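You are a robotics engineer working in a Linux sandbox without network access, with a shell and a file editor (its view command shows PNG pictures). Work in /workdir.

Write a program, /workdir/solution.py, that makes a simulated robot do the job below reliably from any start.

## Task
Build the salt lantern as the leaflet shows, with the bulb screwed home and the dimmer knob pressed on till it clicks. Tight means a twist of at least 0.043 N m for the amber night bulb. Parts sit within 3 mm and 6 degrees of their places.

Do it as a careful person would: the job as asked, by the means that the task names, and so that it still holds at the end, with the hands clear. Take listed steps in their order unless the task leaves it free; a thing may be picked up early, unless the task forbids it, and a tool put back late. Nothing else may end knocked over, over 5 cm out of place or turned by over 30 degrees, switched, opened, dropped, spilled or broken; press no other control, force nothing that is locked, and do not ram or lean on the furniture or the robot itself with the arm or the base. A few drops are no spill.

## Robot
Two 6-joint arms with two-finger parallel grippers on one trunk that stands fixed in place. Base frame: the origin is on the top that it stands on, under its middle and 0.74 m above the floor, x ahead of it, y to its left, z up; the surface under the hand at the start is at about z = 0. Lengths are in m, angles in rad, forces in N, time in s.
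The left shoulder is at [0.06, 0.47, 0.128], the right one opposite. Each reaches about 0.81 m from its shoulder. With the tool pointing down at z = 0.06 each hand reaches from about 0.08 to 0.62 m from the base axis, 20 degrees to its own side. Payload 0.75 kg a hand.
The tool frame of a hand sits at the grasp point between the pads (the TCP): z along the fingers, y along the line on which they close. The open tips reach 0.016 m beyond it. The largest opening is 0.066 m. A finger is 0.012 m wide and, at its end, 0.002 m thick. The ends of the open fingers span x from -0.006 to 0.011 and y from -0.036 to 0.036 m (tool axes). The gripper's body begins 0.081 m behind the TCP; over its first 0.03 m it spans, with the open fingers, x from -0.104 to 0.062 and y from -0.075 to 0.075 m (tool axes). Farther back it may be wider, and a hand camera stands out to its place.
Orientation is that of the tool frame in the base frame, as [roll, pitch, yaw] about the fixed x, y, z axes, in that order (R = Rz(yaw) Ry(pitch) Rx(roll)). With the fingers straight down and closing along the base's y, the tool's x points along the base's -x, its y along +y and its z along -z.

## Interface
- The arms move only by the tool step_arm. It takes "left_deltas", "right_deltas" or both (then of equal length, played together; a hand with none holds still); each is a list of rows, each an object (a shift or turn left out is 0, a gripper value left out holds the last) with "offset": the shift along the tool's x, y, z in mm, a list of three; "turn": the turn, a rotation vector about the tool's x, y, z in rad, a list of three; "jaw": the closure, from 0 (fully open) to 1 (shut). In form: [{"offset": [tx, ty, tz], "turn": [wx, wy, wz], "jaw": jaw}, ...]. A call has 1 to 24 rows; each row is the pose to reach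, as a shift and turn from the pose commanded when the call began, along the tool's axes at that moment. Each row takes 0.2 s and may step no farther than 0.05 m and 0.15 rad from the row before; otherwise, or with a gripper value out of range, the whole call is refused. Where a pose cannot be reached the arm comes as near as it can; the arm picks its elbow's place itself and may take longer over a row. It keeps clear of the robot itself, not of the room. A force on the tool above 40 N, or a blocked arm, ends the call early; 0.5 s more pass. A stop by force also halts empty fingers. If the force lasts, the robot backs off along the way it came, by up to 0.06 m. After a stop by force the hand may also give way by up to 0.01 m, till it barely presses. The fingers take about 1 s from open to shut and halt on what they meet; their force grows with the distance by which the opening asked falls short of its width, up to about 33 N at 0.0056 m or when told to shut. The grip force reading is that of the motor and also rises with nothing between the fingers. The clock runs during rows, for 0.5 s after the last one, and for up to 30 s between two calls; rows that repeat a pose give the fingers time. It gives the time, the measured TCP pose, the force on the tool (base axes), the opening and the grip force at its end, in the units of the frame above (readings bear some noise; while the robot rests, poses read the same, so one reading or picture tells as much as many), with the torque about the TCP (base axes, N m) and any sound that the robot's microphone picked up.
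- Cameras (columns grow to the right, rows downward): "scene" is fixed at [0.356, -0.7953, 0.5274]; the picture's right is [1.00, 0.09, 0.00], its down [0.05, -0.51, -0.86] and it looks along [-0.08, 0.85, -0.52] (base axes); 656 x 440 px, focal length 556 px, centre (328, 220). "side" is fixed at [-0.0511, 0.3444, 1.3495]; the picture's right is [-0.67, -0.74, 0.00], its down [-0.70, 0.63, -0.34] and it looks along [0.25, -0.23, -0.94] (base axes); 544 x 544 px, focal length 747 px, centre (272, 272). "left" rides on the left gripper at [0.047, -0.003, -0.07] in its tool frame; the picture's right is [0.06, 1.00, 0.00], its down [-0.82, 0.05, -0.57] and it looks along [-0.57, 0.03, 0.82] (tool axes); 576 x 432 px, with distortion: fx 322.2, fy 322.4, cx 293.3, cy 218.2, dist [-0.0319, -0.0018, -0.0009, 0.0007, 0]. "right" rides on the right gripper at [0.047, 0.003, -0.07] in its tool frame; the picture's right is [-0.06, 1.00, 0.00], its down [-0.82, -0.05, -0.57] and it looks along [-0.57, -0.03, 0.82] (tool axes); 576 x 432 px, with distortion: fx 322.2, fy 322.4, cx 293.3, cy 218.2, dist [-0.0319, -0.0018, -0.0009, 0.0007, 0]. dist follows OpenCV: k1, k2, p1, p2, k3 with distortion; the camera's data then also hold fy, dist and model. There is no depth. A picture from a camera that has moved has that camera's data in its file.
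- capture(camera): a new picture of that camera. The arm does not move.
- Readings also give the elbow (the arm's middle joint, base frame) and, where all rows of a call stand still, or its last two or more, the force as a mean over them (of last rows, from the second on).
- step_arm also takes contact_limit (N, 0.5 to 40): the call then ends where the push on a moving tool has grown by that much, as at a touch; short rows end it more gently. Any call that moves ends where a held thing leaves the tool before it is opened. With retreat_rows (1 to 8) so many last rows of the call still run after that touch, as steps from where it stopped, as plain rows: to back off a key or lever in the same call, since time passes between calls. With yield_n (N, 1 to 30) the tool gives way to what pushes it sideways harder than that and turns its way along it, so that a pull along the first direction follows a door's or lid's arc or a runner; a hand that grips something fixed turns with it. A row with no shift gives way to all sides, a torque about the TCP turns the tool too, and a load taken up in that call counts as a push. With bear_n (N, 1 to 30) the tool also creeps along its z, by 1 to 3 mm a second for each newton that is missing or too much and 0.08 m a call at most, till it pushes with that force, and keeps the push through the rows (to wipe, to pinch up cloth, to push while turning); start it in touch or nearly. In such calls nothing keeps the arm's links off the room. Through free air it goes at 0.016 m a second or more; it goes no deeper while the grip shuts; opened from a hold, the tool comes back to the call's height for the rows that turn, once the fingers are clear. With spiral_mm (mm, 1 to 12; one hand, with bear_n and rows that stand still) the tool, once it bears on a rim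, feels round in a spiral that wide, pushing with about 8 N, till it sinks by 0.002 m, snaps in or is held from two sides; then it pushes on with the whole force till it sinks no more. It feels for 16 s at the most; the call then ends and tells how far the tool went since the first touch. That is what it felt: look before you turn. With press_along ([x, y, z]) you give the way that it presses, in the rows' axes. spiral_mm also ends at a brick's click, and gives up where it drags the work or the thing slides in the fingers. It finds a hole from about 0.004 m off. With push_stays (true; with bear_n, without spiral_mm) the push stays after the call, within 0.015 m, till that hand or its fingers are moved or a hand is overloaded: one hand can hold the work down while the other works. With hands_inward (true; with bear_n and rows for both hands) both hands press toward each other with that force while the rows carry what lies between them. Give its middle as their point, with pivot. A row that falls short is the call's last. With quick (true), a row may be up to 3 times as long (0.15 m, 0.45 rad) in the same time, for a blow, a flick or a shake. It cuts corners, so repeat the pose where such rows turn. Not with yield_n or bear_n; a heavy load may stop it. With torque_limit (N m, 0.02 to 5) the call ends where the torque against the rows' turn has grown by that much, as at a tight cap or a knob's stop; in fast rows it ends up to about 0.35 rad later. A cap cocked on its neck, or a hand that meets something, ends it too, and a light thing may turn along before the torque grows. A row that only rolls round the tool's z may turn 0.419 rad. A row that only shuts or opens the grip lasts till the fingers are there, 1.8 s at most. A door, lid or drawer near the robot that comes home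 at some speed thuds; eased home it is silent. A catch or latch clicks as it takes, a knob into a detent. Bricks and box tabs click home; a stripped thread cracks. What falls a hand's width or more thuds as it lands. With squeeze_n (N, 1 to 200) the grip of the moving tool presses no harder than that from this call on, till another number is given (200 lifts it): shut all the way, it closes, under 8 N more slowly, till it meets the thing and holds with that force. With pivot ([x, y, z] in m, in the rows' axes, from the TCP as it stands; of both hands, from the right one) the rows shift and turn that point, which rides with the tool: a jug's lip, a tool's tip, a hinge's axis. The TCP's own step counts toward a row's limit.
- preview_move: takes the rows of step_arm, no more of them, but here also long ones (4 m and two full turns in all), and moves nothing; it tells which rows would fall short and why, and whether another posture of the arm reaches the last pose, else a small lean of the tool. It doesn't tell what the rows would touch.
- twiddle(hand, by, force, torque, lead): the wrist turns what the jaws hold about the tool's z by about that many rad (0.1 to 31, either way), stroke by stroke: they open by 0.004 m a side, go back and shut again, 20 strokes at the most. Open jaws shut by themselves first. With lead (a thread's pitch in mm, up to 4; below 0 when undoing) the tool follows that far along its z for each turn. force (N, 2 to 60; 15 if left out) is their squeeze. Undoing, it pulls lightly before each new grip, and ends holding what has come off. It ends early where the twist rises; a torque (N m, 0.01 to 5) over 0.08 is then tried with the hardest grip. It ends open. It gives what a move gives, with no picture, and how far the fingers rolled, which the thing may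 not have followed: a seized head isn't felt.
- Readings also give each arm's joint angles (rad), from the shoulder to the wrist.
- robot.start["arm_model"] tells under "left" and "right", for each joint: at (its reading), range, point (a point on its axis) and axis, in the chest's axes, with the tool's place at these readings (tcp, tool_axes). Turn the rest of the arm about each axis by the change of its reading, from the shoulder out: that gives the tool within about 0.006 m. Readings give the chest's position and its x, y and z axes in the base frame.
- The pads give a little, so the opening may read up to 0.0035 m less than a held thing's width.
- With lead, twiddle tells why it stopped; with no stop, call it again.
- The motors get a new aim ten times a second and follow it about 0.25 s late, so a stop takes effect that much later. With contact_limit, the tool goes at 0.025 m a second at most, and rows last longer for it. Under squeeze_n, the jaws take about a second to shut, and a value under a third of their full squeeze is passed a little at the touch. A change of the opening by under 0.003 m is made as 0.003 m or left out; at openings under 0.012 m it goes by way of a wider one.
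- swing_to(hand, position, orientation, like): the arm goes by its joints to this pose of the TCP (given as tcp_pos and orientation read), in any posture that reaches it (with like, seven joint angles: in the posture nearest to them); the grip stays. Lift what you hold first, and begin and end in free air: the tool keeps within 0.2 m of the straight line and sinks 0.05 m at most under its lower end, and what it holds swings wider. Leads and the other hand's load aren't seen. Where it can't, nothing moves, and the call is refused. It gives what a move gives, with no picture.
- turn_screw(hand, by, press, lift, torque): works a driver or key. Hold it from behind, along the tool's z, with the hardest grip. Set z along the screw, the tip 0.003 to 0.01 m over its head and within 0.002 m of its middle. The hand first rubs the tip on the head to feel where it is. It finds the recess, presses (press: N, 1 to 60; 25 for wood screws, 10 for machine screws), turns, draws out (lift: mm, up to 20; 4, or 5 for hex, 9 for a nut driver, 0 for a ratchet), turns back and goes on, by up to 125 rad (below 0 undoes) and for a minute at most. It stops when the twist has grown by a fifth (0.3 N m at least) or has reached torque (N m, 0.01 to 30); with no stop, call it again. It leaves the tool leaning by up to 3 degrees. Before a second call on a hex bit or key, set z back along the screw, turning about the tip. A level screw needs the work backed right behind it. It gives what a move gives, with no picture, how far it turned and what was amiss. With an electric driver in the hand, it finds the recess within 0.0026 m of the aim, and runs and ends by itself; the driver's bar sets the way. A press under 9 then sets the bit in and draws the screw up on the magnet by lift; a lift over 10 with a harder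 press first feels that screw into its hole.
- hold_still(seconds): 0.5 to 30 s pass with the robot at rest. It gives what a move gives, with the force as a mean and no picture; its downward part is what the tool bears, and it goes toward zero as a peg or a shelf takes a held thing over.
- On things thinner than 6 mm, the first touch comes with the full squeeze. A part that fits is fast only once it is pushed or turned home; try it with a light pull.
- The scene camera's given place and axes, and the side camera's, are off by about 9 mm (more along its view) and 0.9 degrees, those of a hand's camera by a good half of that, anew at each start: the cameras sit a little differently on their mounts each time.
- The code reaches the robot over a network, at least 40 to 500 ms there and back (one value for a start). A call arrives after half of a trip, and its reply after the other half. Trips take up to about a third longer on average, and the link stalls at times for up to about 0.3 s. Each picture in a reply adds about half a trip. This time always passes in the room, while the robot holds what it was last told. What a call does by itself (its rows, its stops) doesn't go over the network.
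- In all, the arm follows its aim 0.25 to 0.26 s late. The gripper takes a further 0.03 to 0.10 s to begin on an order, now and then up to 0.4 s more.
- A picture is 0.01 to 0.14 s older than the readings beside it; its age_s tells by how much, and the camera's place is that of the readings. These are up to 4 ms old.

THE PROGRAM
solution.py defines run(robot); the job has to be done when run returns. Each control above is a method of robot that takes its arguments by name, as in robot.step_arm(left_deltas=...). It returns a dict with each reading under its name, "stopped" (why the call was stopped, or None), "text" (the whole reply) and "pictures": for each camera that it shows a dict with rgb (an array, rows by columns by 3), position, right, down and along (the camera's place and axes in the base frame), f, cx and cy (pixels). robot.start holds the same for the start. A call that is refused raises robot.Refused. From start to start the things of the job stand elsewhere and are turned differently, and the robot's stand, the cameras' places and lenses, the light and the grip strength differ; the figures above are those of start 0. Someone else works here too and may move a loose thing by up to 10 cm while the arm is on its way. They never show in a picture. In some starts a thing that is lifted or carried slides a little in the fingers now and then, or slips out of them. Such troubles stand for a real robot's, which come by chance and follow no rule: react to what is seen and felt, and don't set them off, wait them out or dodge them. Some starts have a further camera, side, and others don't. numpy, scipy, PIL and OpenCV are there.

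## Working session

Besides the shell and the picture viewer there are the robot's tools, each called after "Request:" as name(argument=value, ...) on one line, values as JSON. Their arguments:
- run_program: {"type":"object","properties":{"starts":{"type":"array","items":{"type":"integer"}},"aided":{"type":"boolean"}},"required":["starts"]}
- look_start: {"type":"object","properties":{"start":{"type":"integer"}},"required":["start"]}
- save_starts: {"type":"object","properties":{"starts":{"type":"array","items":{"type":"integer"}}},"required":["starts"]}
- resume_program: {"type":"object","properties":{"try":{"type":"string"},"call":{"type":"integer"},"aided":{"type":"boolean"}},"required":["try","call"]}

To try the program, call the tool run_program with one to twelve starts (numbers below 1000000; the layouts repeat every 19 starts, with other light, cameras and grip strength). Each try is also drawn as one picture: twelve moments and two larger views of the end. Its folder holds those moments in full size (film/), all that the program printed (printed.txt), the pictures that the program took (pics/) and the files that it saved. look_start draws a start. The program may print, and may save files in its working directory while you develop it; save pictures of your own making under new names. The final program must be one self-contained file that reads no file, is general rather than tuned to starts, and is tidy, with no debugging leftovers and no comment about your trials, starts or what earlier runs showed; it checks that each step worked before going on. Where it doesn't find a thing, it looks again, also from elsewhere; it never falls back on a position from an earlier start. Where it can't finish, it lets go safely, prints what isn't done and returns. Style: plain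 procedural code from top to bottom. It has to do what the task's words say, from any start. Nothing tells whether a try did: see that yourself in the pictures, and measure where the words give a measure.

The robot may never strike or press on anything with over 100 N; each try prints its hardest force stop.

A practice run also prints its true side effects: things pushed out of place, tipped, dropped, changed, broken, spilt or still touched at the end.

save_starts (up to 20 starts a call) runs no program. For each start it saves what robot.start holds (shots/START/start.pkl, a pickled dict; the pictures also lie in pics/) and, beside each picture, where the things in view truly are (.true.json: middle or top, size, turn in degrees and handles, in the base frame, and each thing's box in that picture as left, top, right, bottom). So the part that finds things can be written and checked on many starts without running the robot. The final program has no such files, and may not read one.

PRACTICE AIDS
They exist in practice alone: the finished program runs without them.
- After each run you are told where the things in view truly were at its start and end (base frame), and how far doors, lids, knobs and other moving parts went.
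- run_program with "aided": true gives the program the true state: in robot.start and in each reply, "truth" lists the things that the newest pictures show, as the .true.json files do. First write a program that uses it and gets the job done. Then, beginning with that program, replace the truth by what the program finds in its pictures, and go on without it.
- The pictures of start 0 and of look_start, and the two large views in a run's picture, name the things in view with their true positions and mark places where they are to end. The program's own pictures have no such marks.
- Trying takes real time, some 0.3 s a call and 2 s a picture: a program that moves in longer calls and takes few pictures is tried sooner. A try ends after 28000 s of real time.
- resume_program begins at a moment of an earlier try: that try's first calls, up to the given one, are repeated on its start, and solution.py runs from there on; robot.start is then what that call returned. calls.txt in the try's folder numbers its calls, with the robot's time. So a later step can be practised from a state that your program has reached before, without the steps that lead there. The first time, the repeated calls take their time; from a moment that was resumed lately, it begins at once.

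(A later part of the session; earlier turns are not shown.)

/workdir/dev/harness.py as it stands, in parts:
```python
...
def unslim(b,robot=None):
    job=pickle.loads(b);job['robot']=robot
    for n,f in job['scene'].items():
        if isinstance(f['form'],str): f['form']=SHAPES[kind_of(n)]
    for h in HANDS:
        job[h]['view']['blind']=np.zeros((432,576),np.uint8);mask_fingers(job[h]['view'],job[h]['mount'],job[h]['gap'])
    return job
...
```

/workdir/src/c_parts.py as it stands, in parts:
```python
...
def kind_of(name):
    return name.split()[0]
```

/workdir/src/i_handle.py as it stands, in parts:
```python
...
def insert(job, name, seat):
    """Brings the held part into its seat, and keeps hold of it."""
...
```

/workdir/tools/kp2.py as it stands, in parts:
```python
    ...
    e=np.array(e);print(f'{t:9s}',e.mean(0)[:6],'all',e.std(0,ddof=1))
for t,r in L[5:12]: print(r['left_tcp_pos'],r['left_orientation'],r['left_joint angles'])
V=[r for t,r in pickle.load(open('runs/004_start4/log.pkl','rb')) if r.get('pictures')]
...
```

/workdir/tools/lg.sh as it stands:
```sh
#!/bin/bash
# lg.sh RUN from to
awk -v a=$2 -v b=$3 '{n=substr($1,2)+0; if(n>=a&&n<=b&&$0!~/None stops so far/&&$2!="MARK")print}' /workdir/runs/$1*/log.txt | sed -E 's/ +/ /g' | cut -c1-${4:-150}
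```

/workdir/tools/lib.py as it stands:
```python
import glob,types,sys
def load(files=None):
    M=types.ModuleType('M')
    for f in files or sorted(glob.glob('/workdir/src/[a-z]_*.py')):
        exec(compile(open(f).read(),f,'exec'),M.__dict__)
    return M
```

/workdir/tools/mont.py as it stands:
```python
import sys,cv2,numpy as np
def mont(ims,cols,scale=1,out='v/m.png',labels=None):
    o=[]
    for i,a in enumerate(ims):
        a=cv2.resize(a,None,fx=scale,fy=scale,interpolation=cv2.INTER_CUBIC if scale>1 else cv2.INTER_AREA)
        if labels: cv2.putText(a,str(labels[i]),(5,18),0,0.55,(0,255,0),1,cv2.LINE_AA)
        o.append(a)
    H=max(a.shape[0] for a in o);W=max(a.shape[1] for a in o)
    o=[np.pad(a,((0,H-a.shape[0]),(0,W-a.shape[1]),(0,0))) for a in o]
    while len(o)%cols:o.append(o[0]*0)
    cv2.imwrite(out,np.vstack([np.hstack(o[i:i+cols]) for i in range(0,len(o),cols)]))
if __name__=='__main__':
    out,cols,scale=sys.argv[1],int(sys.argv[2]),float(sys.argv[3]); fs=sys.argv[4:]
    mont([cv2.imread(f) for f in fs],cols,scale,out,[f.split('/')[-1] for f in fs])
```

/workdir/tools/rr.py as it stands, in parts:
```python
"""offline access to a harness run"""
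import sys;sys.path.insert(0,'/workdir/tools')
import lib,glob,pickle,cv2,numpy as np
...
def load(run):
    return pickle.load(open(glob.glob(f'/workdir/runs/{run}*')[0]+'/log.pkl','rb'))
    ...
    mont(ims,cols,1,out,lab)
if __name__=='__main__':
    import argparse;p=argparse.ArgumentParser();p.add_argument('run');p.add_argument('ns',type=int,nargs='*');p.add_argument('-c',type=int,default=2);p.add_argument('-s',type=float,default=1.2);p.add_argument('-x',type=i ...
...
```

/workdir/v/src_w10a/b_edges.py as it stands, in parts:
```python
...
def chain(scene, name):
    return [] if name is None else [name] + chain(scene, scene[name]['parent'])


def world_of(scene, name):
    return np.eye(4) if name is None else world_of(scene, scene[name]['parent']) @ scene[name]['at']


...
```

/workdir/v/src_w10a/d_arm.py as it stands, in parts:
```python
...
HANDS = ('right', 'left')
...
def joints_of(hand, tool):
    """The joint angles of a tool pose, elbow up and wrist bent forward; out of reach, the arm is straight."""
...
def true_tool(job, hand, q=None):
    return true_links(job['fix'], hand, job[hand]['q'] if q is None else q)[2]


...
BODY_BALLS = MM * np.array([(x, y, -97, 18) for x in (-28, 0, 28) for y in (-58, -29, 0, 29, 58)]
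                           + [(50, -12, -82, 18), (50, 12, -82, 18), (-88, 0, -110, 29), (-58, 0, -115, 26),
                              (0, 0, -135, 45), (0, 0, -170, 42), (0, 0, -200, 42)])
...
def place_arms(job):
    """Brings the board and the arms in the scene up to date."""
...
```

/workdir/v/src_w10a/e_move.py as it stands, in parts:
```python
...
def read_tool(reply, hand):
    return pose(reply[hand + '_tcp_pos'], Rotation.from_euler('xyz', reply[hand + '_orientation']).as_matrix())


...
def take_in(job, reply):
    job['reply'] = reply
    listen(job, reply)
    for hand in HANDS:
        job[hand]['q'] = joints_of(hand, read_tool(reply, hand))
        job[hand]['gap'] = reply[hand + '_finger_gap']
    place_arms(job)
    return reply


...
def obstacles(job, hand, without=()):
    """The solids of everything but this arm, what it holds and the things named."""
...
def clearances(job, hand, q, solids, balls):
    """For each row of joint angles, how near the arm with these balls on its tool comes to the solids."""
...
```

```bash
cd /workdir; tools/lg.sh 033_start111 335 400 200 | head -70; cat src/g_hunt.py; cat src/g_find.py
```

```text
[340] carry off [ 0.7 1. -0.9 0.1 -0.1 -0. ] F [-0.9 -2.9 -0.7] gap 24.9
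[341] carry off [-0.1 0.6 -0.6 0.1 -0. 0.2] F [-0.6 -3.4 -1.6] gap 24.9
[343] look off [-1.1 4.2 -1.2 2.5 0.3 -0.3] slip [-0.1 -0.2 -0.2 -0.1 2.7 0.1] 0.93/181
[344] carry off [ 2.8 1.9 -3. 0.5 -0.2 0.2] F [0.6 3.2 0.1] gap 24.9
[345] carry off [-0.6 0.8 -0.8 0. -0.1 -0.1] F [-1.1 -4.3 -1.3] gap 24.9
[347] look off [-0.5 1. -1. 0.2 -0.1 -0.1] slip [-0.1 -0.2 -0.2 -0.1 2.8 0.1] 0.93/182
[349] carry off [-2.4 -1.2 0.7 -0.1 0.4 0.1] F [-0.4 -3.2 -1.3] gap 24.9
[351] look off [-2.7 -3.5 0.8 -1.7 0.7 0.2] slip [-0.1 -0.2 -0.3 0.1 1.3 -0. ] 0.92/143
[351] ENTER post 2 True 9.39
[352] carry off [-0.2 -0.5 1.6 -0.3 0.5 0. ] F [-1.4 -4.1 0.8] gap 24.9
[354] look off [-0. -0.5 1.4 -0. 0.5 0.2] slip [-0.1 -0.2 -0.2 0.1 1.5 -0.2] 0.89/132
[358] BUILT post 2 3 [-0.1 -0.2 -0.5 0.2 0.1 0. ] 0.96/174
[369] SETBACK tile the tile seems to lie where the hands cannot take it
[377] SETBACK tile the tile seems to lie where the hands cannot take it
[385] SETBACK tile the tile seems to lie where the hands cannot take it
[392] SETBACK tile the tile seems to lie where the hands cannot take it
[400] SETBACK tile the tile seems to lie where the hands cannot take it
# ---------------------------------------------------------------- finding a part that has fallen
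# A shot is a camera's pose with its view. A fallen part may lie in any attitude, so several shots are used at once.

BOXES = {'post': (0.013, 0.013, POST_HIGH / 2), 'tile': (0.006, 0.045, TILE_HIGH / 2), 'roof': (0.073, 0.073, ROOF_HIGH / 2)}


def still_life(job, shots):
    """A copy of the job without the arms and the lost parts, with the shots as cameras; and their views."""
    scene = {name: dict(f) for name, f in job['scene'].items()
             if kind_of(chain(job['scene'], name)[-1]) not in HANDS and not (name in PARTS and is_lost(job, name))}
    scene.update({f'shot {k}': frame(camera) for k, (camera, _) in enumerate(shots)})
    return {**job, 'scene': scene}, {f'shot {k}': view for k, (_, view) in enumerate(shots)}


def unexplained(scene, eye, view):
    """The view with the edges of the known things, and all of the leaflet, blotted out."""
    blind, back = view['blind'].copy(), inv(world_of(scene, eye))
    for name, (points, pixels, normals) in visible_edges(scene, eye, view).items():
        along = normals[:, ::-1] * (1, -1) * 0.0025 * view['focal'][0] / apply(back @ world_of(scene, name), points)[:, 2:]
        cv2.polylines(blind, np.int32(np.rint(np.stack([pixels - along, pixels + along], 1))), False, 1, 4)
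    sheet = apply(back @ world_of(scene, 'leaflet'), SHAPES['leaflet']['edges'][:, :3])
    if (sheet[:, 2] > 0.03).any():
        cv2.fillConvexPoly(blind, cv2.convexHull(np.int32(project(view, sheet[sheet[:, 2] > 0.03]))), 1)
    return {**{key: value for key, value in view.items() if isinstance(key, str)}, 'blind': blind}


def long_edges(view, count):
    """The ends, in pixels, of the longest straight edges that are not blotted out."""
    planes = cv2.split(np.uint8(np.clip(view['image'], 0, 255)))
    lines = [cv2.createLineSegmentDetector().detect(plane)[0] for plane in (planes[0], planes[2])]
    ends = np.vstack([np.zeros((1, 2, 2))] + [found.reshape(-1, 2, 2) for found in lines if found is not None])
    pixels = ends[:, :1] + np.linspace(0, 1, 12)[:, None] * (ends[:, 1:] - ends[:, :1])
    way = np.broadcast_to(ends[:, 1:] - ends[:, :1], pixels.shape)
    scores = np.linalg.norm(way[:, 0], axis=1) * edge_score(view, pixels, way[..., ::-1] * (1, -1), 3)
    return ends[best_few(scores, ends.mean(1), 4, count)]


def clearness(shot, points, tangents, slack):
    """How clear an edge each of these points (world's axes) lies on."""
    camera, view = shot
    pixels = project(view, apply(inv(camera), points))
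    way = project(view, apply(inv(camera), points + 0.1 * MM * tangents)) - pixels
    return edge_score(view, pixels[..., None, :], way[..., None, ::-1] * (1, -1), slack)


def edges_in_space(shots):
    """The two ends of straight edges that the shots agree on."""
    heights = np.column_stack(grid_of(*[np.arange(0.002, 0.16, 0.003)] * 2))[..., None]
    for shot in shots:
        for pixels in long_edges(shot[1], 10):
            ends = on_level(shot[1], shot[0], pixels, heights)
            way = ends[:, 1:] - ends[:, :1]
            points = ends[:, :1] + np.linspace(0, 1, 10)[:, None] * way
            scores = sum(clearness(other, points, unit(way), 3).mean(1) for other in shots if other is not shot)
            scores[np.linalg.norm(way[:, 0], axis=1) > 0.16] = -np.inf
            yield from ends[best_few(scores - heights.sum(1)[:, 0], heights[..., 0], 0.008, 2)]


def box_guesses(kind, shots):
    """Poses of a post, a tile or the roof that have one of its long edges on an edge of the shots, with their scores."""
    half = np.array(BOXES[kind])
    rows = prism(rectangle(0, 0, 2 * half[0], 2 * half[1]), 0, 2 * half[2], 10 * MM)
    tips = [pose(half * (1, 1, 2) - half[axis] * np.eye(3)[axis], np.roll(np.eye(3), 2 - axis, 1))
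            for axis in range(3) if half[axis] > 0.04]
    for ends in edges_in_space(shots):
        along, length = unit(ends[1] - ends[0]), np.linalg.norm(ends[1] - ends[0])
        across = unit(np.cross(along, (0.11, 0.23, 0.97)))
        play = np.clip(half.max() - length / 2, 0, 0.04) + 0.004
        step, roll, flip = grid_of(np.arange(-play, play, 0.003), np.arange(60) * 6 * DEG, (0, np.pi))
        lines = (pose(ends.mean(0), np.column_stack([across, np.cross(along, across), along]))
                 @ flat(0.0, 0.0, step, roll) @ pose(axes=spun(flip, 0)))
        poses = np.vstack([lines @ inv(tip) for tip in tips])
        poses = poses[apply(poses, rows[:, :3])[..., 2].min(1) > -0.004]
        points, axes = apply(poses, rows[:, :3]), np.swapaxes(poses[:, :3, :3], 1, 2)
        scores = np.zeros(len(poses))
        for shot in shots:
            sight = unit(shot[0][:3, 3] - points)
            facing = np.maximum((sight * (rows[:, 6:9] @ axes)).sum(2), (sight * (rows[:, 9:12] @ axes)).sum(2)) > 0.04
            scores += (facing * clearness(shot, points, rows[:, 3:6] @ axes, 3)).sum(1)
        yield from ((scores[i], poses[i]) for i in np.argsort(-scores)[:1])


def box_poses(still, views, kind):
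    """The likeliest poses of a post, a tile or the roof, in all the turns that leave its bulk the same."""
    scene, middle = still['scene'], shift(z=BOXES[kind][2])
    shots = [(world_of(scene, eye), unexplained(scene, eye, view)) for eye, view in views.items()]
    solids = obstacles(still, None)
    guesses = [guess for guess in box_guesses(kind, shots) if depth_to(solids, (guess[1] @ middle)[None, :3, 3])[0] > 0]
    if not guesses:
        return []
    scores, poses = (np.array(column) for column in zip(*guesses))
    turns = [middle @ turn(x=flip) @ turn(z=k * np.pi / 2) @ inv(middle)
             for flip in (0, np.pi)[:1 + (kind != 'tile')] for k in range(4 if kind == 'post' else 1)]
    places = np.c_[(poses @ middle)[:, :3, 3], 0.04 * np.abs(poses[:, :3, 0 if kind == 'tile' else 2])]
    return [poses[i] @ other for i in best_few(scores, places, 0.004, 5) for other in turns]


def round_poses(still, views, kind):
    """The likeliest poses of a round part, in each attitude that it can rest in."""
    poses = []
    for eye, view in views.items():
        camera = world_of(still['scene'], eye)
        for rest in RESTS[kind]:
            points, tangents = outline_of(SHAPES[kind], apply(inv(rest), 0.35 * UP))
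            points = apply(rest, points)
            marks = np.c_[points[:, :2], np.full(len(points), points[:, 2].mean()), tangents @ rest[:3, :3].T]
            yaws = [0.0] if abs(rest[2, 2]) > 0.99 else np.arange(0, 360, 10) * DEG
            for place in search(view, camera, marks[::2], 0.004, yaws, TABLE, 10, cell=1.5 * MM):
                for level in (0.004, RACK_TOP, MAT_TOP + PLINTH_HIGH):
                    at = pose((camera[:3, 3] - place[:3, 3]) * (level - 0.004) / camera[2, 3]) @ place @ rest
                    hues = [hue_share(other, world_of(still['scene'], name), kind, at) for name, other in views.items()]
                    poses.append((np.sum(hues) * (np.sort(hues)[-2] > 0.4), at))
    return [at for hue, at in sorted(poses, key=lambda pair: -pair[0])[:24] if hue]


def hunt(job, name, shots):
    """Enters a lost part if the shots show it."""
    kind = kind_of(name)
    still, views = still_life(job, shots)
    poses = (box_poses if kind in BOXES else round_poses)(still, views, kind)
    solids = obstacles(still, None)
    for f in try_poses(still, views, name, poses, doubt_of(4, 4, 6, 6 * (kind in BOXES)), (8, 4, 3)):
        core = apply(still['scene']['board']['at'] @ f['at'], SHAPES[kind]['solids'][:1, :3])
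        if f['support'] > 0.62 and f['count'] > 60 and depth_to(solids, core)[0] > 0:
            at = f['at'] @ TILE_OVER if kind == 'tile' and f['at'][2, 2] < 0 else f['at']
            put(job, name, unsunk(kind, at), doubt_of(1.5, 1.5, 1.5, 1.5 * (kind in BOXES)))
            job['scene'][name]['fallen'] = True
            return True
    return False


def find_fallen(job, name, last):
    """Looks for a lost part from three sides at a time: first round the point where it was last, then farther off."""
    for x, y in ((0, 0), (0, 0), (-0.12, 0), (0, 0.16), (0, -0.16), (0.1, 0)):
        spots = patch(-0.1, 0.1, -0.1, 0.1, 0.02) + (last[0] + x, last[1] + y, 0)
        hand = 'right' if spots[:, 1].mean() < 0.05 else 'left'
        park(job, OTHER[hand])
        set_jaw(job, hand, WIDEST)
        shots = []
        for heights in ((80, 70, 60), (60, 50, 70), (55, 65, 45)):
            if go_to_look(job, hand, spots, (0.32, 0.28, 0.37), np.array(heights) * DEG, avoid=job['looked from']):
                view = look(job, hand)[hand + ' eye']
                shots.append((world_of(job['scene'], hand + ' eye'), view))
                job['looked from'] = job['looked from'][-3:] + [shots[-1][0][:3, 3]]
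        if not is_lost(job, name) or (len(shots) > 1 and hunt(job, name, shots)):
            return True
    return False
# ---------------------------------------------------------------- finding the loose parts

LOOSE = ('dome', 'reflector', 'bulb', 'knob')
LYING = shift(-0.030, 0, 0.013) @ turn(y=np.pi / 2)
RESTS = {'knob': [shift(), shift(z=0.016) @ turn(x=np.pi), shift(-0.008, 0, 0.0129) @ turn(y=np.pi / 2)],
         'reflector': [shift(), shift(z=0.012) @ turn(x=np.pi)], 'bulb': [LYING], 'dome': [shift()],
         'post': [shift()] + [shift(-0.060, 0, 0.013) @ turn(y=np.pi / 2) @ turn(z=k * np.pi / 2) for k in range(4)],
         'tile': [shift(), shift(-0.050, 0, 0.006) @ turn(y=np.pi / 2)],
         'roof': [shift(), shift(z=ROOF_HIGH) @ turn(x=np.pi)]}
TABLE = (-0.02, 0.66, -0.58, 0.45)


def loose_marks(name):
    """The outline of a part from above, over the place where it rests."""
    if name == 'bulb':
        side = [(z - 0.030, r) for r, z in BULB_GLASS]
        return pit(side + [(x, -y) for x, y in reversed(side)], 0.013, 3 * MM)
    rings = {'dome': [(0.018, 0.027, 40)], 'knob': [(0.016, 0.0125, 24)],
             'reflector': [(0.012, 0.026, 40), (0.012, 0.022, 20), (0.004, 0.011, 20)]}[name]
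    return np.vstack([circle(0, 0, *ring) for ring in rings])


def patch_of(view, camera, name, at):
    """A mask of a round part's patch in the picture."""
    pixels = project(view, apply(inv(camera) @ at, SHAPES[name]['turned'][0][0]))
    mask = np.zeros_like(view['blind'])
    return cv2.fillConvexPoly(mask, cv2.convexHull(np.int32(np.rint(np.clip(pixels, -999, 999)))), 1)


def hue_share(view, camera, name, at):
    """The share of a part's patch in the picture that has its colour (salmon for the dome, else yellow) or glares."""
    inside = (cv2.erode(patch_of(view, camera, name, at), None) > 0) & (view['blind'] == 0)
    red, green, blue = np.log(view['image'][inside] + 6).T
    if not len(red):
        return 0.0
    salmon = (red - green > 0.28) & (green - blue < 1.6 * (red - green))
    return np.mean(salmon if name == 'dome' else (green - blue > 0.42) & ~salmon | (green > np.log(235)))


def level_at(job, point):
    """The height of what lies under a point, and how far the point is inside the mat's edge."""
    scene = job['scene']
    if 'plinth' in scene:
        x, y, _ = apply(inv(world_of(scene, 'plinth')), point)
        if abs(x) < 0.082 and abs(y + 0.018) < 0.1:
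            return MAT_TOP + PLINTH_HIGH, 1.0
    x, y, _ = apply(inv(scene['board']['at']), point)
    inside = min(0.140 - abs(x), 0.420 - abs(y))
    return MAT_TOP * (inside > 0), inside


def resting(job, name, at):
    """A pose found for a part, set down on what lies under it, and the doubt about that."""
    middle = apply(at, (0, 0, 0.030 if name == 'bulb' else 0))
    level, inside = level_at(job, middle)
    astride = -0.025 < inside < 0.008
    if name == 'bulb':
        return (flat(*middle[:2], level, np.arctan2(at[1, 2], at[0, 2])) @ LYING,
                np.array([(3 if astride else 0.7) * MM, 5 * MM, 5 * MM, 15 * DEG, (8 if astride else 2) * DEG, 0]))
    if astride:
        return shift(*middle[:2], 0.004), doubt_of(5, 2, 7, 0)
    return shift(*middle[:2], level), doubt_of(5, 0.5, 1, 0)


def is_taken(job, point):
    """Whether one of the known things, other than the loose parts, fills this place."""
    others = [name for name, f in job['scene'].items() if name in (*LOOSE, 'room', 'leaflet') or f.get('missing')]
    return depth_to(obstacles(job, None, others), point[None])[0] < 0.003


def look_alikes(job, hand, view, name):
    """The fitted frames of all that looks like this loose part in a picture."""
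    eye = hand + ' eye'
    camera, board = world_of(job['scene'], eye), job['scene']['board']['at']
    yaws = np.arange(0, 360, 7.5) * DEG if name == 'bulb' else [0.0]
    for place in search(view, camera, loose_marks(name), 0.004, yaws, TABLE, 14, cell=1.5 * MM):
        at, doubt = resting(job, name, place @ LYING if name == 'bulb' else place)
        middle = apply(at, (0, 0, 0.036 if name == 'bulb' else 0.009))
        if hue_share(view, camera, name, at) > 0.3 and not is_taken(job, middle):
            f = try_poses(job, {eye: view}, name, [at, at @ END_FOR_END] if name == 'bulb' else [at], doubt, (6, 4, 3))[0]
            if f['support'] > 0.6 and hue_share(view, camera, name, board @ f['at']) > 0.45:
                yield f


def spot_parts(job, hand, view):
    """Enters the lost loose parts that a picture shows well. Of all that fit one patch, the most evident has it."""
    scene = job['scene']
    camera, board = world_of(scene, hand + ' eye'), scene['board']['at']
    found = [(name, f) for name in LOOSE if name not in job['built'].values() for f in look_alikes(job, hand, view, name)]
    claimed = [patch_of(view, camera, name, world_of(scene, name)) for name in LOOSE if is_known(job, name)]
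    for name, f in sorted(found, key=lambda pair: -evidence(pair[1])):
        mask = patch_of(view, camera, name, board @ f['at'])
        if all((mask & other).sum() <= 0.4 * min(mask.sum(), other.sum()) for other in claimed):
            claimed.append(mask)
            shown = share_seen(job, hand, camera, apply(board @ f['at'], SHAPES[name]['turned'][0][0][::5]))
            if is_lost(job, name) and f['support'] > {'knob': 0.8}.get(name, 0.74) and shown > 0.7:
                note_part(job, name, f)


def note_part(job, name, f):
    put(job, name, unsunk(name, f['at']), f['doubt'], least=np.minimum(f['doubt'], doubt_of(2, 1, 3, 0)))


def find_leaflet(job, hand, view):
    """The leaflet leans beyond the mat. Its edges and its last picture tell where."""
    board = job['scene']['board']['at']
    x, y, yaw = grid_of(np.arange(0.145, 0.2, 0.004), np.arange(-0.15, 0.15, 0.004), np.arange(-4, 5) * DEG)
    poses = board @ flat(x, y, 0.0, yaw)
    rows = SHAPES['leaflet']['edges'][::2]
    seen = inv(world_of(job['scene'], hand + ' eye')) @ poses
    pixels = project(view, apply(seen, rows[:, :3]))
    way = project(view, apply(seen, rows[:, :3] + MM * rows[:, 3:6])) - pixels
    scores = edge_score(view, pixels, way[..., ::-1] * (1, -1), 5)
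    picks = best_few(scores, poses[:, :3, 3], 0.012, 6)
    best = try_poses(job, {hand + ' eye': view}, 'leaflet', poses[picks], doubt_of(5, 3, 1, 1.5))[0]
    return best if best['support'] > 0.86 and best['count'] > 110 else None


def patch(x0, x1, y0, y1, z=0.01):
    return np.column_stack(grid_of(np.linspace(x0, x1, 4), np.linspace(y0, y1, 4), [z]))


def is_known(job, name):
    return name in job['scene'] and not job['scene'][name]['missing']


def is_lost(job, name):
    return not is_known(job, name) and name not in job['built'].values() and name != held_part(job)


def look_over(job, hand, spots, avoid):
    """Looks down on the spots from a new place and enters the lost things that it finds."""
    if not go_to_look(job, hand, spots, (0.36, 0.31, 0.41), np.array([78, 66, 55]) * DEG, avoid=avoid):
        return
    view = look(job, hand)[hand + ' eye']
    avoid.append(world_of(job['scene'], hand + ' eye')[:3, 3])
    if is_lost(job, 'plinth'):
        find_plinth(job, hand, view)
    if any(is_lost(job, name) for name in LOOSE):
        spot_parts(job, hand, view)


def find_things(job, names, first=None):
    """Searches the table, beginning round the point first, till the named things are known."""
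    board = job['scene']['board']['at']
    patches = [patch(-0.14, 0.12, -0.12, 0.12), patch(-0.24, 0.06, -0.43, -0.17), patch(-0.04, 0.24, -0.45, -0.2),
               patch(-0.29, -0.1, -0.2, 0.1), patch(0.05, 0.22, -0.28, -0.05), patch(-0.29, -0.08, 0.0, 0.3),
               patch(-0.1, 0.2, 0.05, 0.4)]
    patches = [apply(board, p) for p in patches]
    if first is not None:
        patches = [patch(-0.11, 0.11, -0.11, 0.11) + first * (1, 1, 0)] * 2 + patches
    avoid = []
    for spots in patches * 2:
        if all(is_known(job, name) for name in names):
            break
        hand = 'right' if spots[:, 1].mean() < 0.13 else 'left'
        park(job, OTHER[hand])
        look_over(job, hand, spots, avoid)
    return all(is_known(job, name) for name in names)


def learn_arm(job, hand):
    """Looks at the plinth from several sides, first from afar, so as to learn how the arm's readings are off."""
    spots = apply(world_of(job['scene'], 'plinth'), patch(-0.08, 0.08, -0.1, 0.08, 0.0))
    toward = np.arctan2(*(spots.mean(0) - SHOULDER[hand])[1::-1])
    found = 0
    for distances, heights, bearings in (((0.36, 0.32), (70, 60, 50), (0, -20, 20)),
                                         ((0.30, 0.34), (50, 60), (40, 20, 60)),
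                                         ((0.28, 0.32), (45, 55), (-40, -20, -60)),
                                         ((0.26, 0.30), (80, 70, 60), (0, 180, 90, -90)),
                                         ((0.38, 0.34), (55, 45), (20, -20, 0))):
        if found < 3 and go_to_look(job, hand, spots, distances, np.array(heights) * DEG, toward + np.array(bearings) * DEG):
            look(job, hand)
            found += job[hand]['located']
    return found >= 2


def survey(job):
    """Calibrates the cameras and finds the board, the leaflet, the plinth and the loose parts."""
    scene = job['scene']
    for hand in HANDS:
        renew_aim(job, hand)
        if not calibrate_camera(job, hand):
            park(job, hand)
            calibrate_camera(job, hand)
    park(job, 'left')
    avoid = []
    for y in (-0.1, -0.05, -0.18, 0.0, -0.1):
        if find_board(job, 'right', job['right']['view']):
            break
        go_to_look(job, 'right', patch(0.22, 0.44, y - 0.1, y + 0.1), (0.38, 0.34), np.array([80, 70]) * DEG, avoid=avoid)
        take_view(job, 'right')
        place_arms(job)
        avoid.append(world_of(scene, 'right eye')[:3, 3])
    demand('board' in scene, 'the board is not to be found')
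    put(job, 'leaflet', shift(0.160), 0.0)
    scene['leaflet'].update(use=0, margin=0.005, form=leaflet_shape(0.33))
    avoid = []
    spots = on_board(job, *patch(-0.03, 0.12, -0.24, 0.0), *patch(0.15, 0.22, -0.28, -0.03, 0.1))
    for _ in range(4):
        go_to_look(job, 'right', spots, (0.38, 0.34), np.array([70, 60, 50]) * DEG, np.arange(-1, 4) * 20 * DEG, avoid)
        view = look(job, 'right')['right eye']
        avoid.append(world_of(scene, 'right eye')[:3, 3])
        found = find_leaflet(job, 'right', view)
        if found:
            scene['leaflet'].update(at=found['at'], form=SHAPES['leaflet'])
            break
    find_things(job, ('plinth',) + LOOSE)
    demand(is_known(job, 'plinth'), 'the plinth is not to be found')
    for hand in ('left', 'right'):
        park(job, OTHER[hand])
        demand(learn_arm(job, hand), f'the {hand} camera does not find the kit')
```

```bash
cd /workdir; cat > /tmp/t2.py <<'E'
import sys;sys.path.insert(0,'/workdir/tools')
from rr import *
for r in sorted(glob.glob('runs/033_*')):
    run=r.split('/')[1];D=load(run);out=[];tot=0;worst=[]
    for n,hands,a,b in D['looks']:
        job=unslim(b)
        for name in job['built'].values():
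            f=job['scene'].get(name)
            if f and f['count']>=12:
                tot+=1
                if f['support']<0.45: out.append(f"{n}:{name.replace(' ','')}:{f['support']:.2f}/{f['count']}")
    print(run,tot,len(out),' '.join(out)[:900])
E
python3 /tmp/t2.py
```

```text
033_start100 298 1 353:knob:0.40/20
033_start101 337 0 
033_start102 333 0 
033_start103 320 7 447:reflector:0.23/13 447:tile0:0.38/87 450:reflector:0.25/12 450:tile0:0.29/76 455:reflector:0.35/17 455:tile0:0.16/61 459:tile0:0.32/74
033_start104 278 0 
033_start105 281 2 430:post1:0.44/25 439:post1:0.32/19
033_start106 289 2 464:post1:0.43/60 473:post1:0.28/39
033_start107 308 2 366:post1:0.37/70 382:knob:0.00/14
033_start108 296 0 
033_start109 364 63 366:post1:0.45/92 386:post0:0.27/75 389:post0:0.21/68 394:post0:0.18/77 400:post1:0.10/124 400:post0:0.31/78 403:post1:0.28/123 403:post0:0.17/71 408:post1:0.22/90 408:post0:0.26/73 414:post1:0.10/130 414:post0:0.31/74 417:post1:0.16/108 417:post0:0.23/71 422:post1:0.17/94 422:post0:0.32/71 428:post1:0.15/133 428:post0:0.29/76 431:post1:0.28/125 431:post0:0.24/70 436:post1:0.15/91 436:post0:0.37/73 440:post1:0.19/197 459:post1:0.32/148 459:post0:0.00/128 459:tile0:0.22/60 463:post1:0.33/147 463:post0:0.01/138 463:tile0:0.23/66 466:post1:0.33/142 466:post0:0.02/117 466:tile0:0.12/59 471:post1:0.24/133 471:tile0:0.38/60 475:post1:0.25/232 475:post0:0.01/72 475:tile0:0.24/63 494:post0:0.06/84 494:tile0:0.40/57 497:post0:0.04/83 497:tile0:0.23/35 506:post0:0.04/82 506:tile0:0.19/16 525:post1:0.40/57 525:post0:0.24/137 525:tile0:0.04/49 529:post1:0.44/61 529:post0:0.30/149 529:tile0:0.06/50 5
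033_start110 304 3 374:reflector:0.15/13 467:post1:0.43/54 484:post1:0.23/39
033_start111 155 0 
```

```bash
cd /workdir; cat > /tmp/t3.py <<'E'
import sys;sys.path.insert(0,'/workdir/tools')
from rr import *
np.set_printoptions(precision=1,suppress=True,linewidth=160)
D=load('033_start111')
for n,hands,a,b in D['looks']:
    job=unslim(b);s=''
    for k in range(4):
        f=job['scene'].get(f'tile {k}')
        s+=f" | {f['support']:.2f}/{f['count']:3d}{'M' if f['missing'] else ' '}{'F' if f.get('fallen') else ' '}" if f else ' |    --     '
    if any(c in s for c in 'MF-') or n>330: print(n,hands,s)
    if n>380: break
E
python3 /tmp/t3.py; sed -n '/start 111/,$p' runs/033_start111*/printed.txt | head -0; ls runs/033_start111*
```

```text
175 ('right',)  | 1.00/  4   | 0.96/ 83   | 0.27/ 60M  | 1.00/ 16  
185 ('right', 'left')  | 1.00/  7   | 1.00/ 15   | 0.06/ 18M  | 0.00/  0  
188 ('right', 'left')  | 1.00/  7   | 1.00/ 15   | 0.17/ 18M  | 0.00/  0  
196 ('right', 'left')  | 0.00/  0   | 0.00/  0   | 0.00/  0M  | 0.50/ 10  
200 ('right',)  | 0.00/  0   | 0.00/  0   | 0.00/  0M  | 0.00/  0  
231 ('left', 'right')  | 1.00/  4   | 0.91/ 64   | 0.00/  1M  | 0.00/  0  
236 ('right',)  | 0.00/  0   | 0.31/ 13M  | 0.32/ 22M  | 1.00/ 11  
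238 ('right',)  | 0.00/  0   | 0.73/ 11M  | 0.50/ 12   | 1.00/  6  
243 ('right',)  | 0.00/  0   | 0.00/  0M  | 0.00/  0   | 0.00/  0  
249 ('right', 'left')  | 0.00/  0   | 0.94/ 65   | 0.35/107M  | 0.85/131  
253 ('right', 'left')  | 0.00/  0   | 0.95/ 66   | 0.21/ 76M  | 0.83/104  
256 ('right', 'left')  | 0.00/  0   | 0.98/ 66   | 0.17/ 84M  | 0.80/ 90  
260 ('right', 'left')  | 0.80/ 30   | 0.97/ 66   | 0.18/155M  | 0.84/138  
265 ('right',)  | 0.00/  0   | 0.00/  0   | 0.00/  0M  | 0.00/  0  
267 ('right',)  | 0.00/  0   | 0.00/  0   | 0.00/  0M  | 0.00/  0  
272 ('right',)  | 0.00/  0   | 0.00/  0   | 0.00/  0M  | 0.00/  0  
280 ('right', 'left')  | 0.88/ 33   | 0.91/ 34   | 0.00/  1M  | 0.00/  0  
284 ('right', 'left')  | 0.97/ 36   | 0.85/ 41   | 1.00/  1M  | 0.00/  0  
288 ('right', 'left')  | 0.96/ 27   | 0.89/ 36   | 0.00/  9M  | 0.00/  0  
291 ('right', 'left')  | 0.92/ 12   | 0.88/ 26   | 0.50/  2M  | 0.00/  0  
295 ('right', 'left')  | 0.96/ 27   | 0.92/ 38   | 0.33/ 33M  | 0.00/  0  
299 ('right',)  | 0.00/  0   | 0.00/  0   | 0.00/  0M  | 0.00/  0  
301 ('right',)  | 0.00/  0   | 0.00/  0   | 0.00/  0M  | 0.00/  0  
306 ('right',)  | 0.00/  0   | 0.00/  0   | 0.00/  0M  | 0.00/  0  
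312 ('right', 'left')  | 0.00/  0   | 0.93/ 14   | 0.08/ 39M  | 0.00/  0  
316 ('right', 'left')  | 0.00/  0   | 0.93/ 15   | 0.03/ 31M  | 0.00/  0  
319 ('right', 'left')  | 0.00/  0   | 0.87/ 15   | 0.06/ 31M  | 0.00/  0  
323 ('right', 'left')  | 0.00/  0   | 0.93/ 15   | 0.10/ 31M  | 0.00/  0  
327 ('right',)  | 0.00/  0   | 0.00/  0   | 0.00/  0M  | 0.00/  0  
329 ('right',)  | 0.00/  0   | 0.00/  0   | 0.00/  0M  | 0.00/  0  
334 ('right',)  | 0.00/  0   | 0.00/  0   | 0.00/  0M  | 0.00/  0  
343 ('right', 'left')  | 0.94/ 16   | 0.00/  2   | 0.00/  0M  | 0.00/  0  
347 ('right', 'left')  | 0.94/ 16   | 0.00/  0   | 0.00/  0M  | 1.00/  1  
351 ('right', 'left')  | 0.89/ 38   | 0.96/ 51   | 0.00/  0M  | 0.00/  0  
354 ('right', 'left')  | 0.97/ 36   | 1.00/ 34   | 0.00/  0M  | 0.00/  0  
358 ('right', 'left')  | 0.99/110   | 0.97/122   | 0.06/ 33M  | 0.00/  0  
364 ('left',)  | 0.98/ 85   | 1.00/ 36   | 0.70/104   | 0.89/104  
367 ('left',)  | 0.90/105   | 0.92/118   | 0.44/121M  | 0.92/122  
369 ('left',)  | 0.82/109   | 0.90/111   | 0.36/102M  | 0.96/110  
372 ('left',)  | 1.00/ 25   | 0.94/ 69   |    --      | 0.98/ 82  
375 ('left',)  | 0.87/ 23   | 0.96/ 56   |    --      | 0.87/ 95  
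377 ('left',)  | 0.94/ 95   | 0.95/107   |    --      | 0.82/ 92  
381 ('left',)  | 0.99/ 80   | 0.91/ 94   |    --      | 0.97/ 92  
calls.txt
film
film.png
log.pkl
log.txt
marks.pkl
pics
printed.txt
solution.py
```

```bash
cd /workdir; tools/lg.sh 033_start111 30 180 170 | head -70; python3 tools/rr.py 033_start111 175 364 369 377 -c 2 -s 1.3
```

```text
[36] PICK knob right tilt 0 z 12
[39] eye knob [ 0.2 0.1 0.3 -0.5 1.3 0. ] 0.92/73
[41] eye knob [-0.1 -0.1 0.8 -0.2 0.2 0. ] 0.81/74
[44] got [ 0.5 0. -0.3] F [2.2 1.4 3.2] gap 24.9
[46] look off slip [-0.5 0.1 -1.6 -0.1 0.6 0. ] 0.94/47
[47] SAYS step_arm stopped in row 11 (right hand): the held thing left the tool; the commanded pose is now the measured one stopped in row 11 (right hand): the held thing
[47] SETBACK knob the knob slipped out of the fingers
[55] PICK knob right tilt -10 z 12
[58] eye knob [-0.4 0.4 2. 0.9 0.7 0. ] 0.95/74
[60] eye knob [0. 0. 0. 0.1 0.2 0. ] 0.89/74
[63] got [0.8 0. 0.7] F [0.3 0.8 7. ] gap 24.4
[65] look ('right',) [False] board:1.00/37 knob:0.98/44
[65] look off slip [ 0.3 0.1 -1.2 -0.2 0.3 0.1] 0.98/44
[69] carry off [-0.6 -0.3 0.8 -0.2 0. 0.1] F [-1.5 -3.5 -1.7] gap 24.4
[70] carry off [ 0.1 0.1 0.6 -0.1 0.1 -0.4] F [-1.5 -4. -0.6] gap 24.4
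[72] look off [ 0.6 -0.4 -0.9 -0.3 -0. -0.2] slip [ 0.1 0.1 -1. -0.2 0.3 0. ] 0.94/80
[73] carry off [-0.3 0. -0.2 -0.1 -0.3 -0.1] F [-1. -3.5 -0.4] gap 24.4
[75] look off [-1.2 0.8 0.2 -0.1 -0.2 -0.2] slip [ 0.1 0. -0.8 -0.2 0.3 0.1] 0.90/81
[75] ENTER knob True 3.76
[76] carry off [-1.2 1. 3.4 0.1 0. -0.1] F [0.1 2.2 6.9] gap 24.4
[78] look off [-1.2 1. 3.5 0.1 0. -0.1] slip [ 0.1 0. -0.8 -0.2 0.3 0. ] 0.88/81
[82] BUILT knob 0 [-0.9 0.2 1.9 0.9 1.2 0. ] 0.93/134
[88] eye knob [ 0.3 0.3 -0. 0.2 0.5 0.5] 0.96/47
[96] press F [-0.6 -2.1 10. ] gap 0.0
[97] press F [-0.2 -1. 16.3] gap 0.0
[98] press F [-0.5 -2.3 17.9] gap 0.0
[99] SAYS step_arm None heard: snap
[99] press F [ 0.2 -1.2 23.7] gap 0.0
[100] PICK reflector right tilt 20 z 11
[104] eye reflector [-0.5 -0.9 -0.2 1.4 1.1 0. ] 0.95/126
[106] eye reflector [-0.1 0.1 -0.1 0.5 0.8 0. ] 0.95/126
[109] got [-0.4 0. 0.6] F [ 0.5 -0.4 6.8] gap 50.4
[111] look off slip [-0.3 -0. -0.5 0.3 0.9 0.1] 0.92/108
[116] carry off [ 0.4 -0.6 -0.8 -0. -0. -0.1] F [-1.9 -3. -0.1] gap 50.4
[117] carry off [-0.6 0.4 -0.4 -0. -0.3 -0. ] F [-2.3 -3. 0.5] gap 50.4
[119] look off [-0.7 1.4 -0.5 -0.1 -1. 0.3] slip [-0.3 0. -0.4 0.9 0.3 0.3] 0.82/191
[120] carry off [ 0.5 -0. 0.5 0.1 0.1 0.2] F [-1.7 -2.3 -0.1] gap 50.4
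[122] look off [0.5 0.1 0.2 0.4 0.3 0.3] slip [-0.3 -0. -0.3 0.6 0.3 0.2] 0.87/185
[122] ENTER reflector True 7.79
[123] carry off [ 0.4 -0.7 -0.5 0.1 0.1 0.4] F [0.9 1.1 1.2] gap 50.4
[124] carry off [0.3 0.9 1.4 0.2 0.1 0.3] F [-0.5 -0.7 7.9] gap 50.4
[126] look off [ 0.3 0.8 1.5 0.5 -0.3 0.2] slip [-0.2 -0. -0.3 0.7 -0.3 0.2] 0.94/155
[130] BUILT reflector 0 [ 0.1 0.7 0.4 0.1 -0.1 0. ] 0.95/198
[134] PICK bulb right tilt -75 z 42
[137] eye bulb [-0. 0.4 0.5 0.3 -1.7 0. ] 0.98/86
[139] eye bulb [ 0.3 0. 0.1 -0. -0.4 0. ] 0.98/85
[142] got [-0.7 0. 0.3] F [-0.4 -0.5 2.2] gap 24.6
[144] look off slip [ 0.1 -0.1 -1.2 -0.1 0.7 0.2] 0.97/67
[147] look ('right',) [False] plinth:1.00/20 bulb:0.94/67
[147] look off slip [ 0. -0.1 -1.3 -0.1 0.1 0.1] 0.94/67
[147] PICK bulb left tilt 120 z 26
[151] eye bulb [-0.4 1.2 1.1 -0.2 0. 0. ] 0.86/65
[153] eye bulb [ 0.1 0.5 0.2 0.6 -0. -0. ] 0.90/63
[156] got [-0.3 0. 0.2] F [-0.4 1.1 0.6] gap 24.9
[159] look off slip [ 0.2 -0.1 -1. 0. -0.4 0.2] 0.90/67
[163] look ('left',) [False] plinth:1.00/26 bulb:0.94/68
[163] look off slip [ 0.3 0. -1.3 -0.1 0.3 0.3] 0.94/68
[163] PICK bulb right tilt 0 z 41
[167] eye bulb [ 0.3 1.3 -2.2 -0.3 0.3 -0. ] 0.98/46
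[169] eye bulb [-0.1 0.1 -0.1 -0. 0.1 0. ] 0.96/47
[172] got [-2.1 0. 0.6] F [0.2 0.9 1.7] gap 24.9
[175] look off slip [-0. -0.1 0.3 0. 0. -0. ] 0.88/42
```

View /workdir/v/a.png

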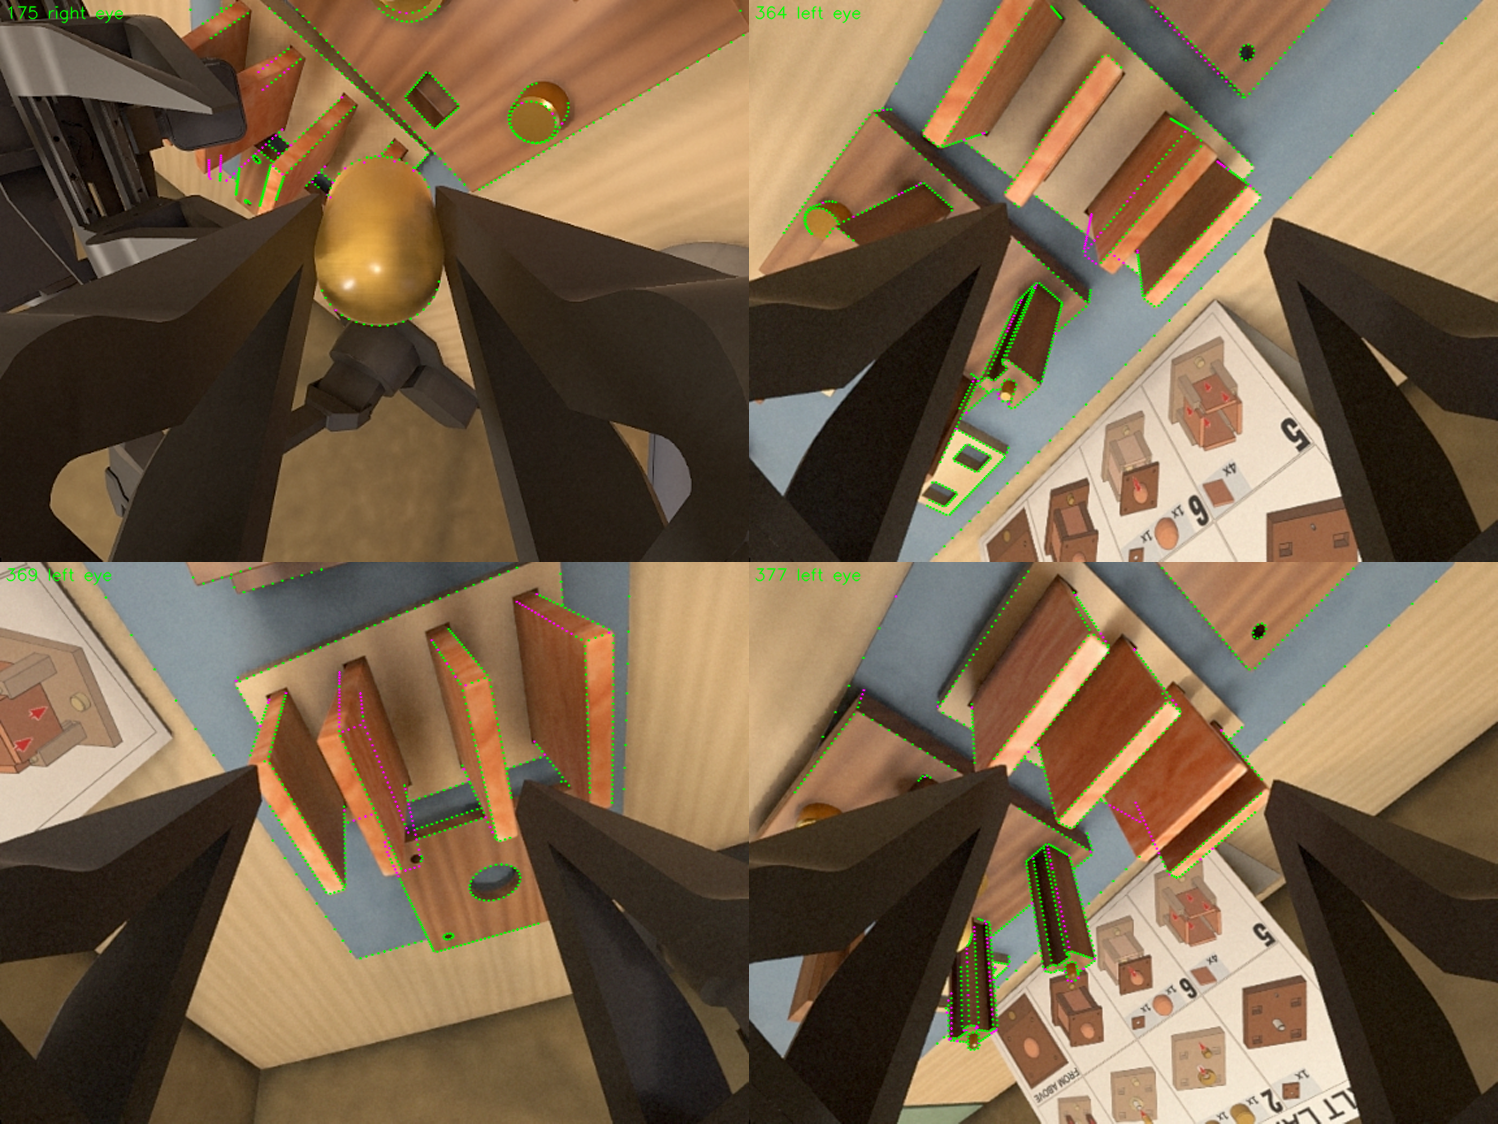

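```bash
cd /workdir; cat > /tmp/t4.py <<'E'
import sys;sys.path.insert(0,'/workdir/tools')
from rr import *
np.set_printoptions(precision=3,suppress=True,linewidth=160)
# for every call of a run: model clearance of both arms to everything but what they work on
def audit(run,limit=0.004):
    D=load(run);looks=D['looks'];out=[]
    li=0
    for c in D['calls']:
        n,nm,args,reply=c[:4]
        if nm=='capture' or 'left_tcp_pos' not in reply: continue
        while li+1<len(looks) and looks[li+1][0]<=n: li+=1
        if looks[li][0]>n: continue
        job=unslim(looks[li][3])
        for h in HANDS:
            job[h]['q']=joints_of(h,read_tool(reply,h));job[h]['gap']=reply[h+'_finger_gap']
        place_arms(job)
        for h in HANDS:
            if h+'_deltas' not in args and args.get('hand')!=h: continue
            T=true_tool(job,h)
            for name,f in job['scene'].items():
                if f['form'] is None or kind_of(chain(job['scene'],name)[-1])==h or f.get('missing') or name in('room','sides'): continue
                if np.linalg.norm(world_of(job['scene'],name)[:3,3]-T[:3,3])>0.5 and 'arm' not in name: continue
                s=obstacles(job,h,[o for o in job['scene'] if o!=name])
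                if kind_of(name) in HANDS: s[:,12:15]-=0.012
                cl=clearances(job,h,job[h]['q'],s,BODY_BALLS)[0]
                if cl<limit: out.append((n,h,name,round(cl*1000,1)))
    return out
if __name__=='__main__':
    from multiprocessing import Pool
    runs=[r.split('/')[1] for r in sorted(glob.glob('runs/'+sys.argv[1]+'*'))]
    for r,o in zip(runs,Pool(4).map(audit,runs)):
        print(r,' '.join(f'{n}{h[0]}:{name.replace(" ","")}:{c}' for n,h,name,c in o)[:700])
E
cp /tmp/t4.py tools/audit.py; nproc; time python3 tools/audit.py 033_
```

```text
2
033_start100 388l:post3:3.3 391l:post3:2.2 454l:right:2.6 455l:right:0.9 456l:right:2.9 459l:right:2.9
033_start101 231l:right:-16.7 351l:right:-9.6 352l:right:-0.9 353l:right:0.7 356l:right:2.8 357l:right:-6.1 426l:right:-1.9 427l:right:3.3
033_start102 222l:right:2.6 225l:right:1.9 255l:right:3.8 258l:right:3.8 419l:right:-2.6 420l:right:0.3 425l:right:2.9
033_start103 253r:left:-9.4 256r:left:-9.5 373r:left:-4.1 374r:left:-7.9 375r:left:-3.4 378r:left:-2.8 379r:left:-7.7 481l:right:-9.3 482l:right:-6.5 483l:right:-3.3 486l:right:-3.4
033_start104 345l:right:-3.0 346l:right:-6.1 349l:right:-5.5 410l:right:1.3 411l:right:-6.9 412l:right:-4.3 415l:right:-2.8
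033_start105 41r:post0:2.7 42r:post0:2.0 43r:post0:1.9 62r:post0:3.1 62r:post3:3.1 63r:post0:3.8 63r:post3:3.0 64r:post0:3.8 64r:post3:3.0 360l:right:-2.2 361l:right:-5.8 364l:right:-5.9 431l:right:0.3
033_start106 342r:post3:3.0 343r:post3:3.4 344r:post3:3.4 466l:right:2.4
033_start107 64r:post0:2.9 65r:post0:2.2 66r:post0:2.2 156r:left:-1.8 233l:right:1.0 236l:right:-19.8 239l:right:-20.4 362l:right:2.0 363l:right:2.2 364l:right:3.8 367l:right:3.5 428l:right:-6.9 429l:right:-9.9 430l:right:-6.7 433l:right:-3.9
033_start108 255l:right:-2.6 258l:right:-2.5 345l:right:-6.4 346l:right:2.4 351l:right:-5.6 376l:right:-6.3 377l:right:-2.7 378l:right:1.4 381l:right:2.9 382l:right:2.6
033_start109 233l:right:-4.0 236l:right:-14.3 239l:right:-14.4 362l:right:0.4 363l:right:0.4 364l:right:0.8 376l:right:2.1 377l:right:2.2 378l:right:2.6 390l:right:2.3 391l:right:2.7 392l:right:3.2 404l:right:1.4 405l:right:2.7 406l:right:2.7 418l:right:2.1 419l:right:2.8 420l:right:2.5 432l:right:2.1 433l:right:2.6 434l:right:3.3 437l:right:3.1 498l:right:-9.1 499l:right:-6.3 500l:right:0.5 503l:right:1.3 504l:right:0.7
033_start110 297r:left:-9.0
033_start111 42r:post3:2.5 43r:post3:1.9 44r:post3:1.9 140r:post0:1.9 141r:post0:1.4 142r:post0:1.4 158r:post2:-16.1 174l:tile2:-9.2 286r:left:1.7 289r:left:-10.8 292r:left:-11.2
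real	0m17.231s
user	0m32.679s
sys	0m0.393s
```

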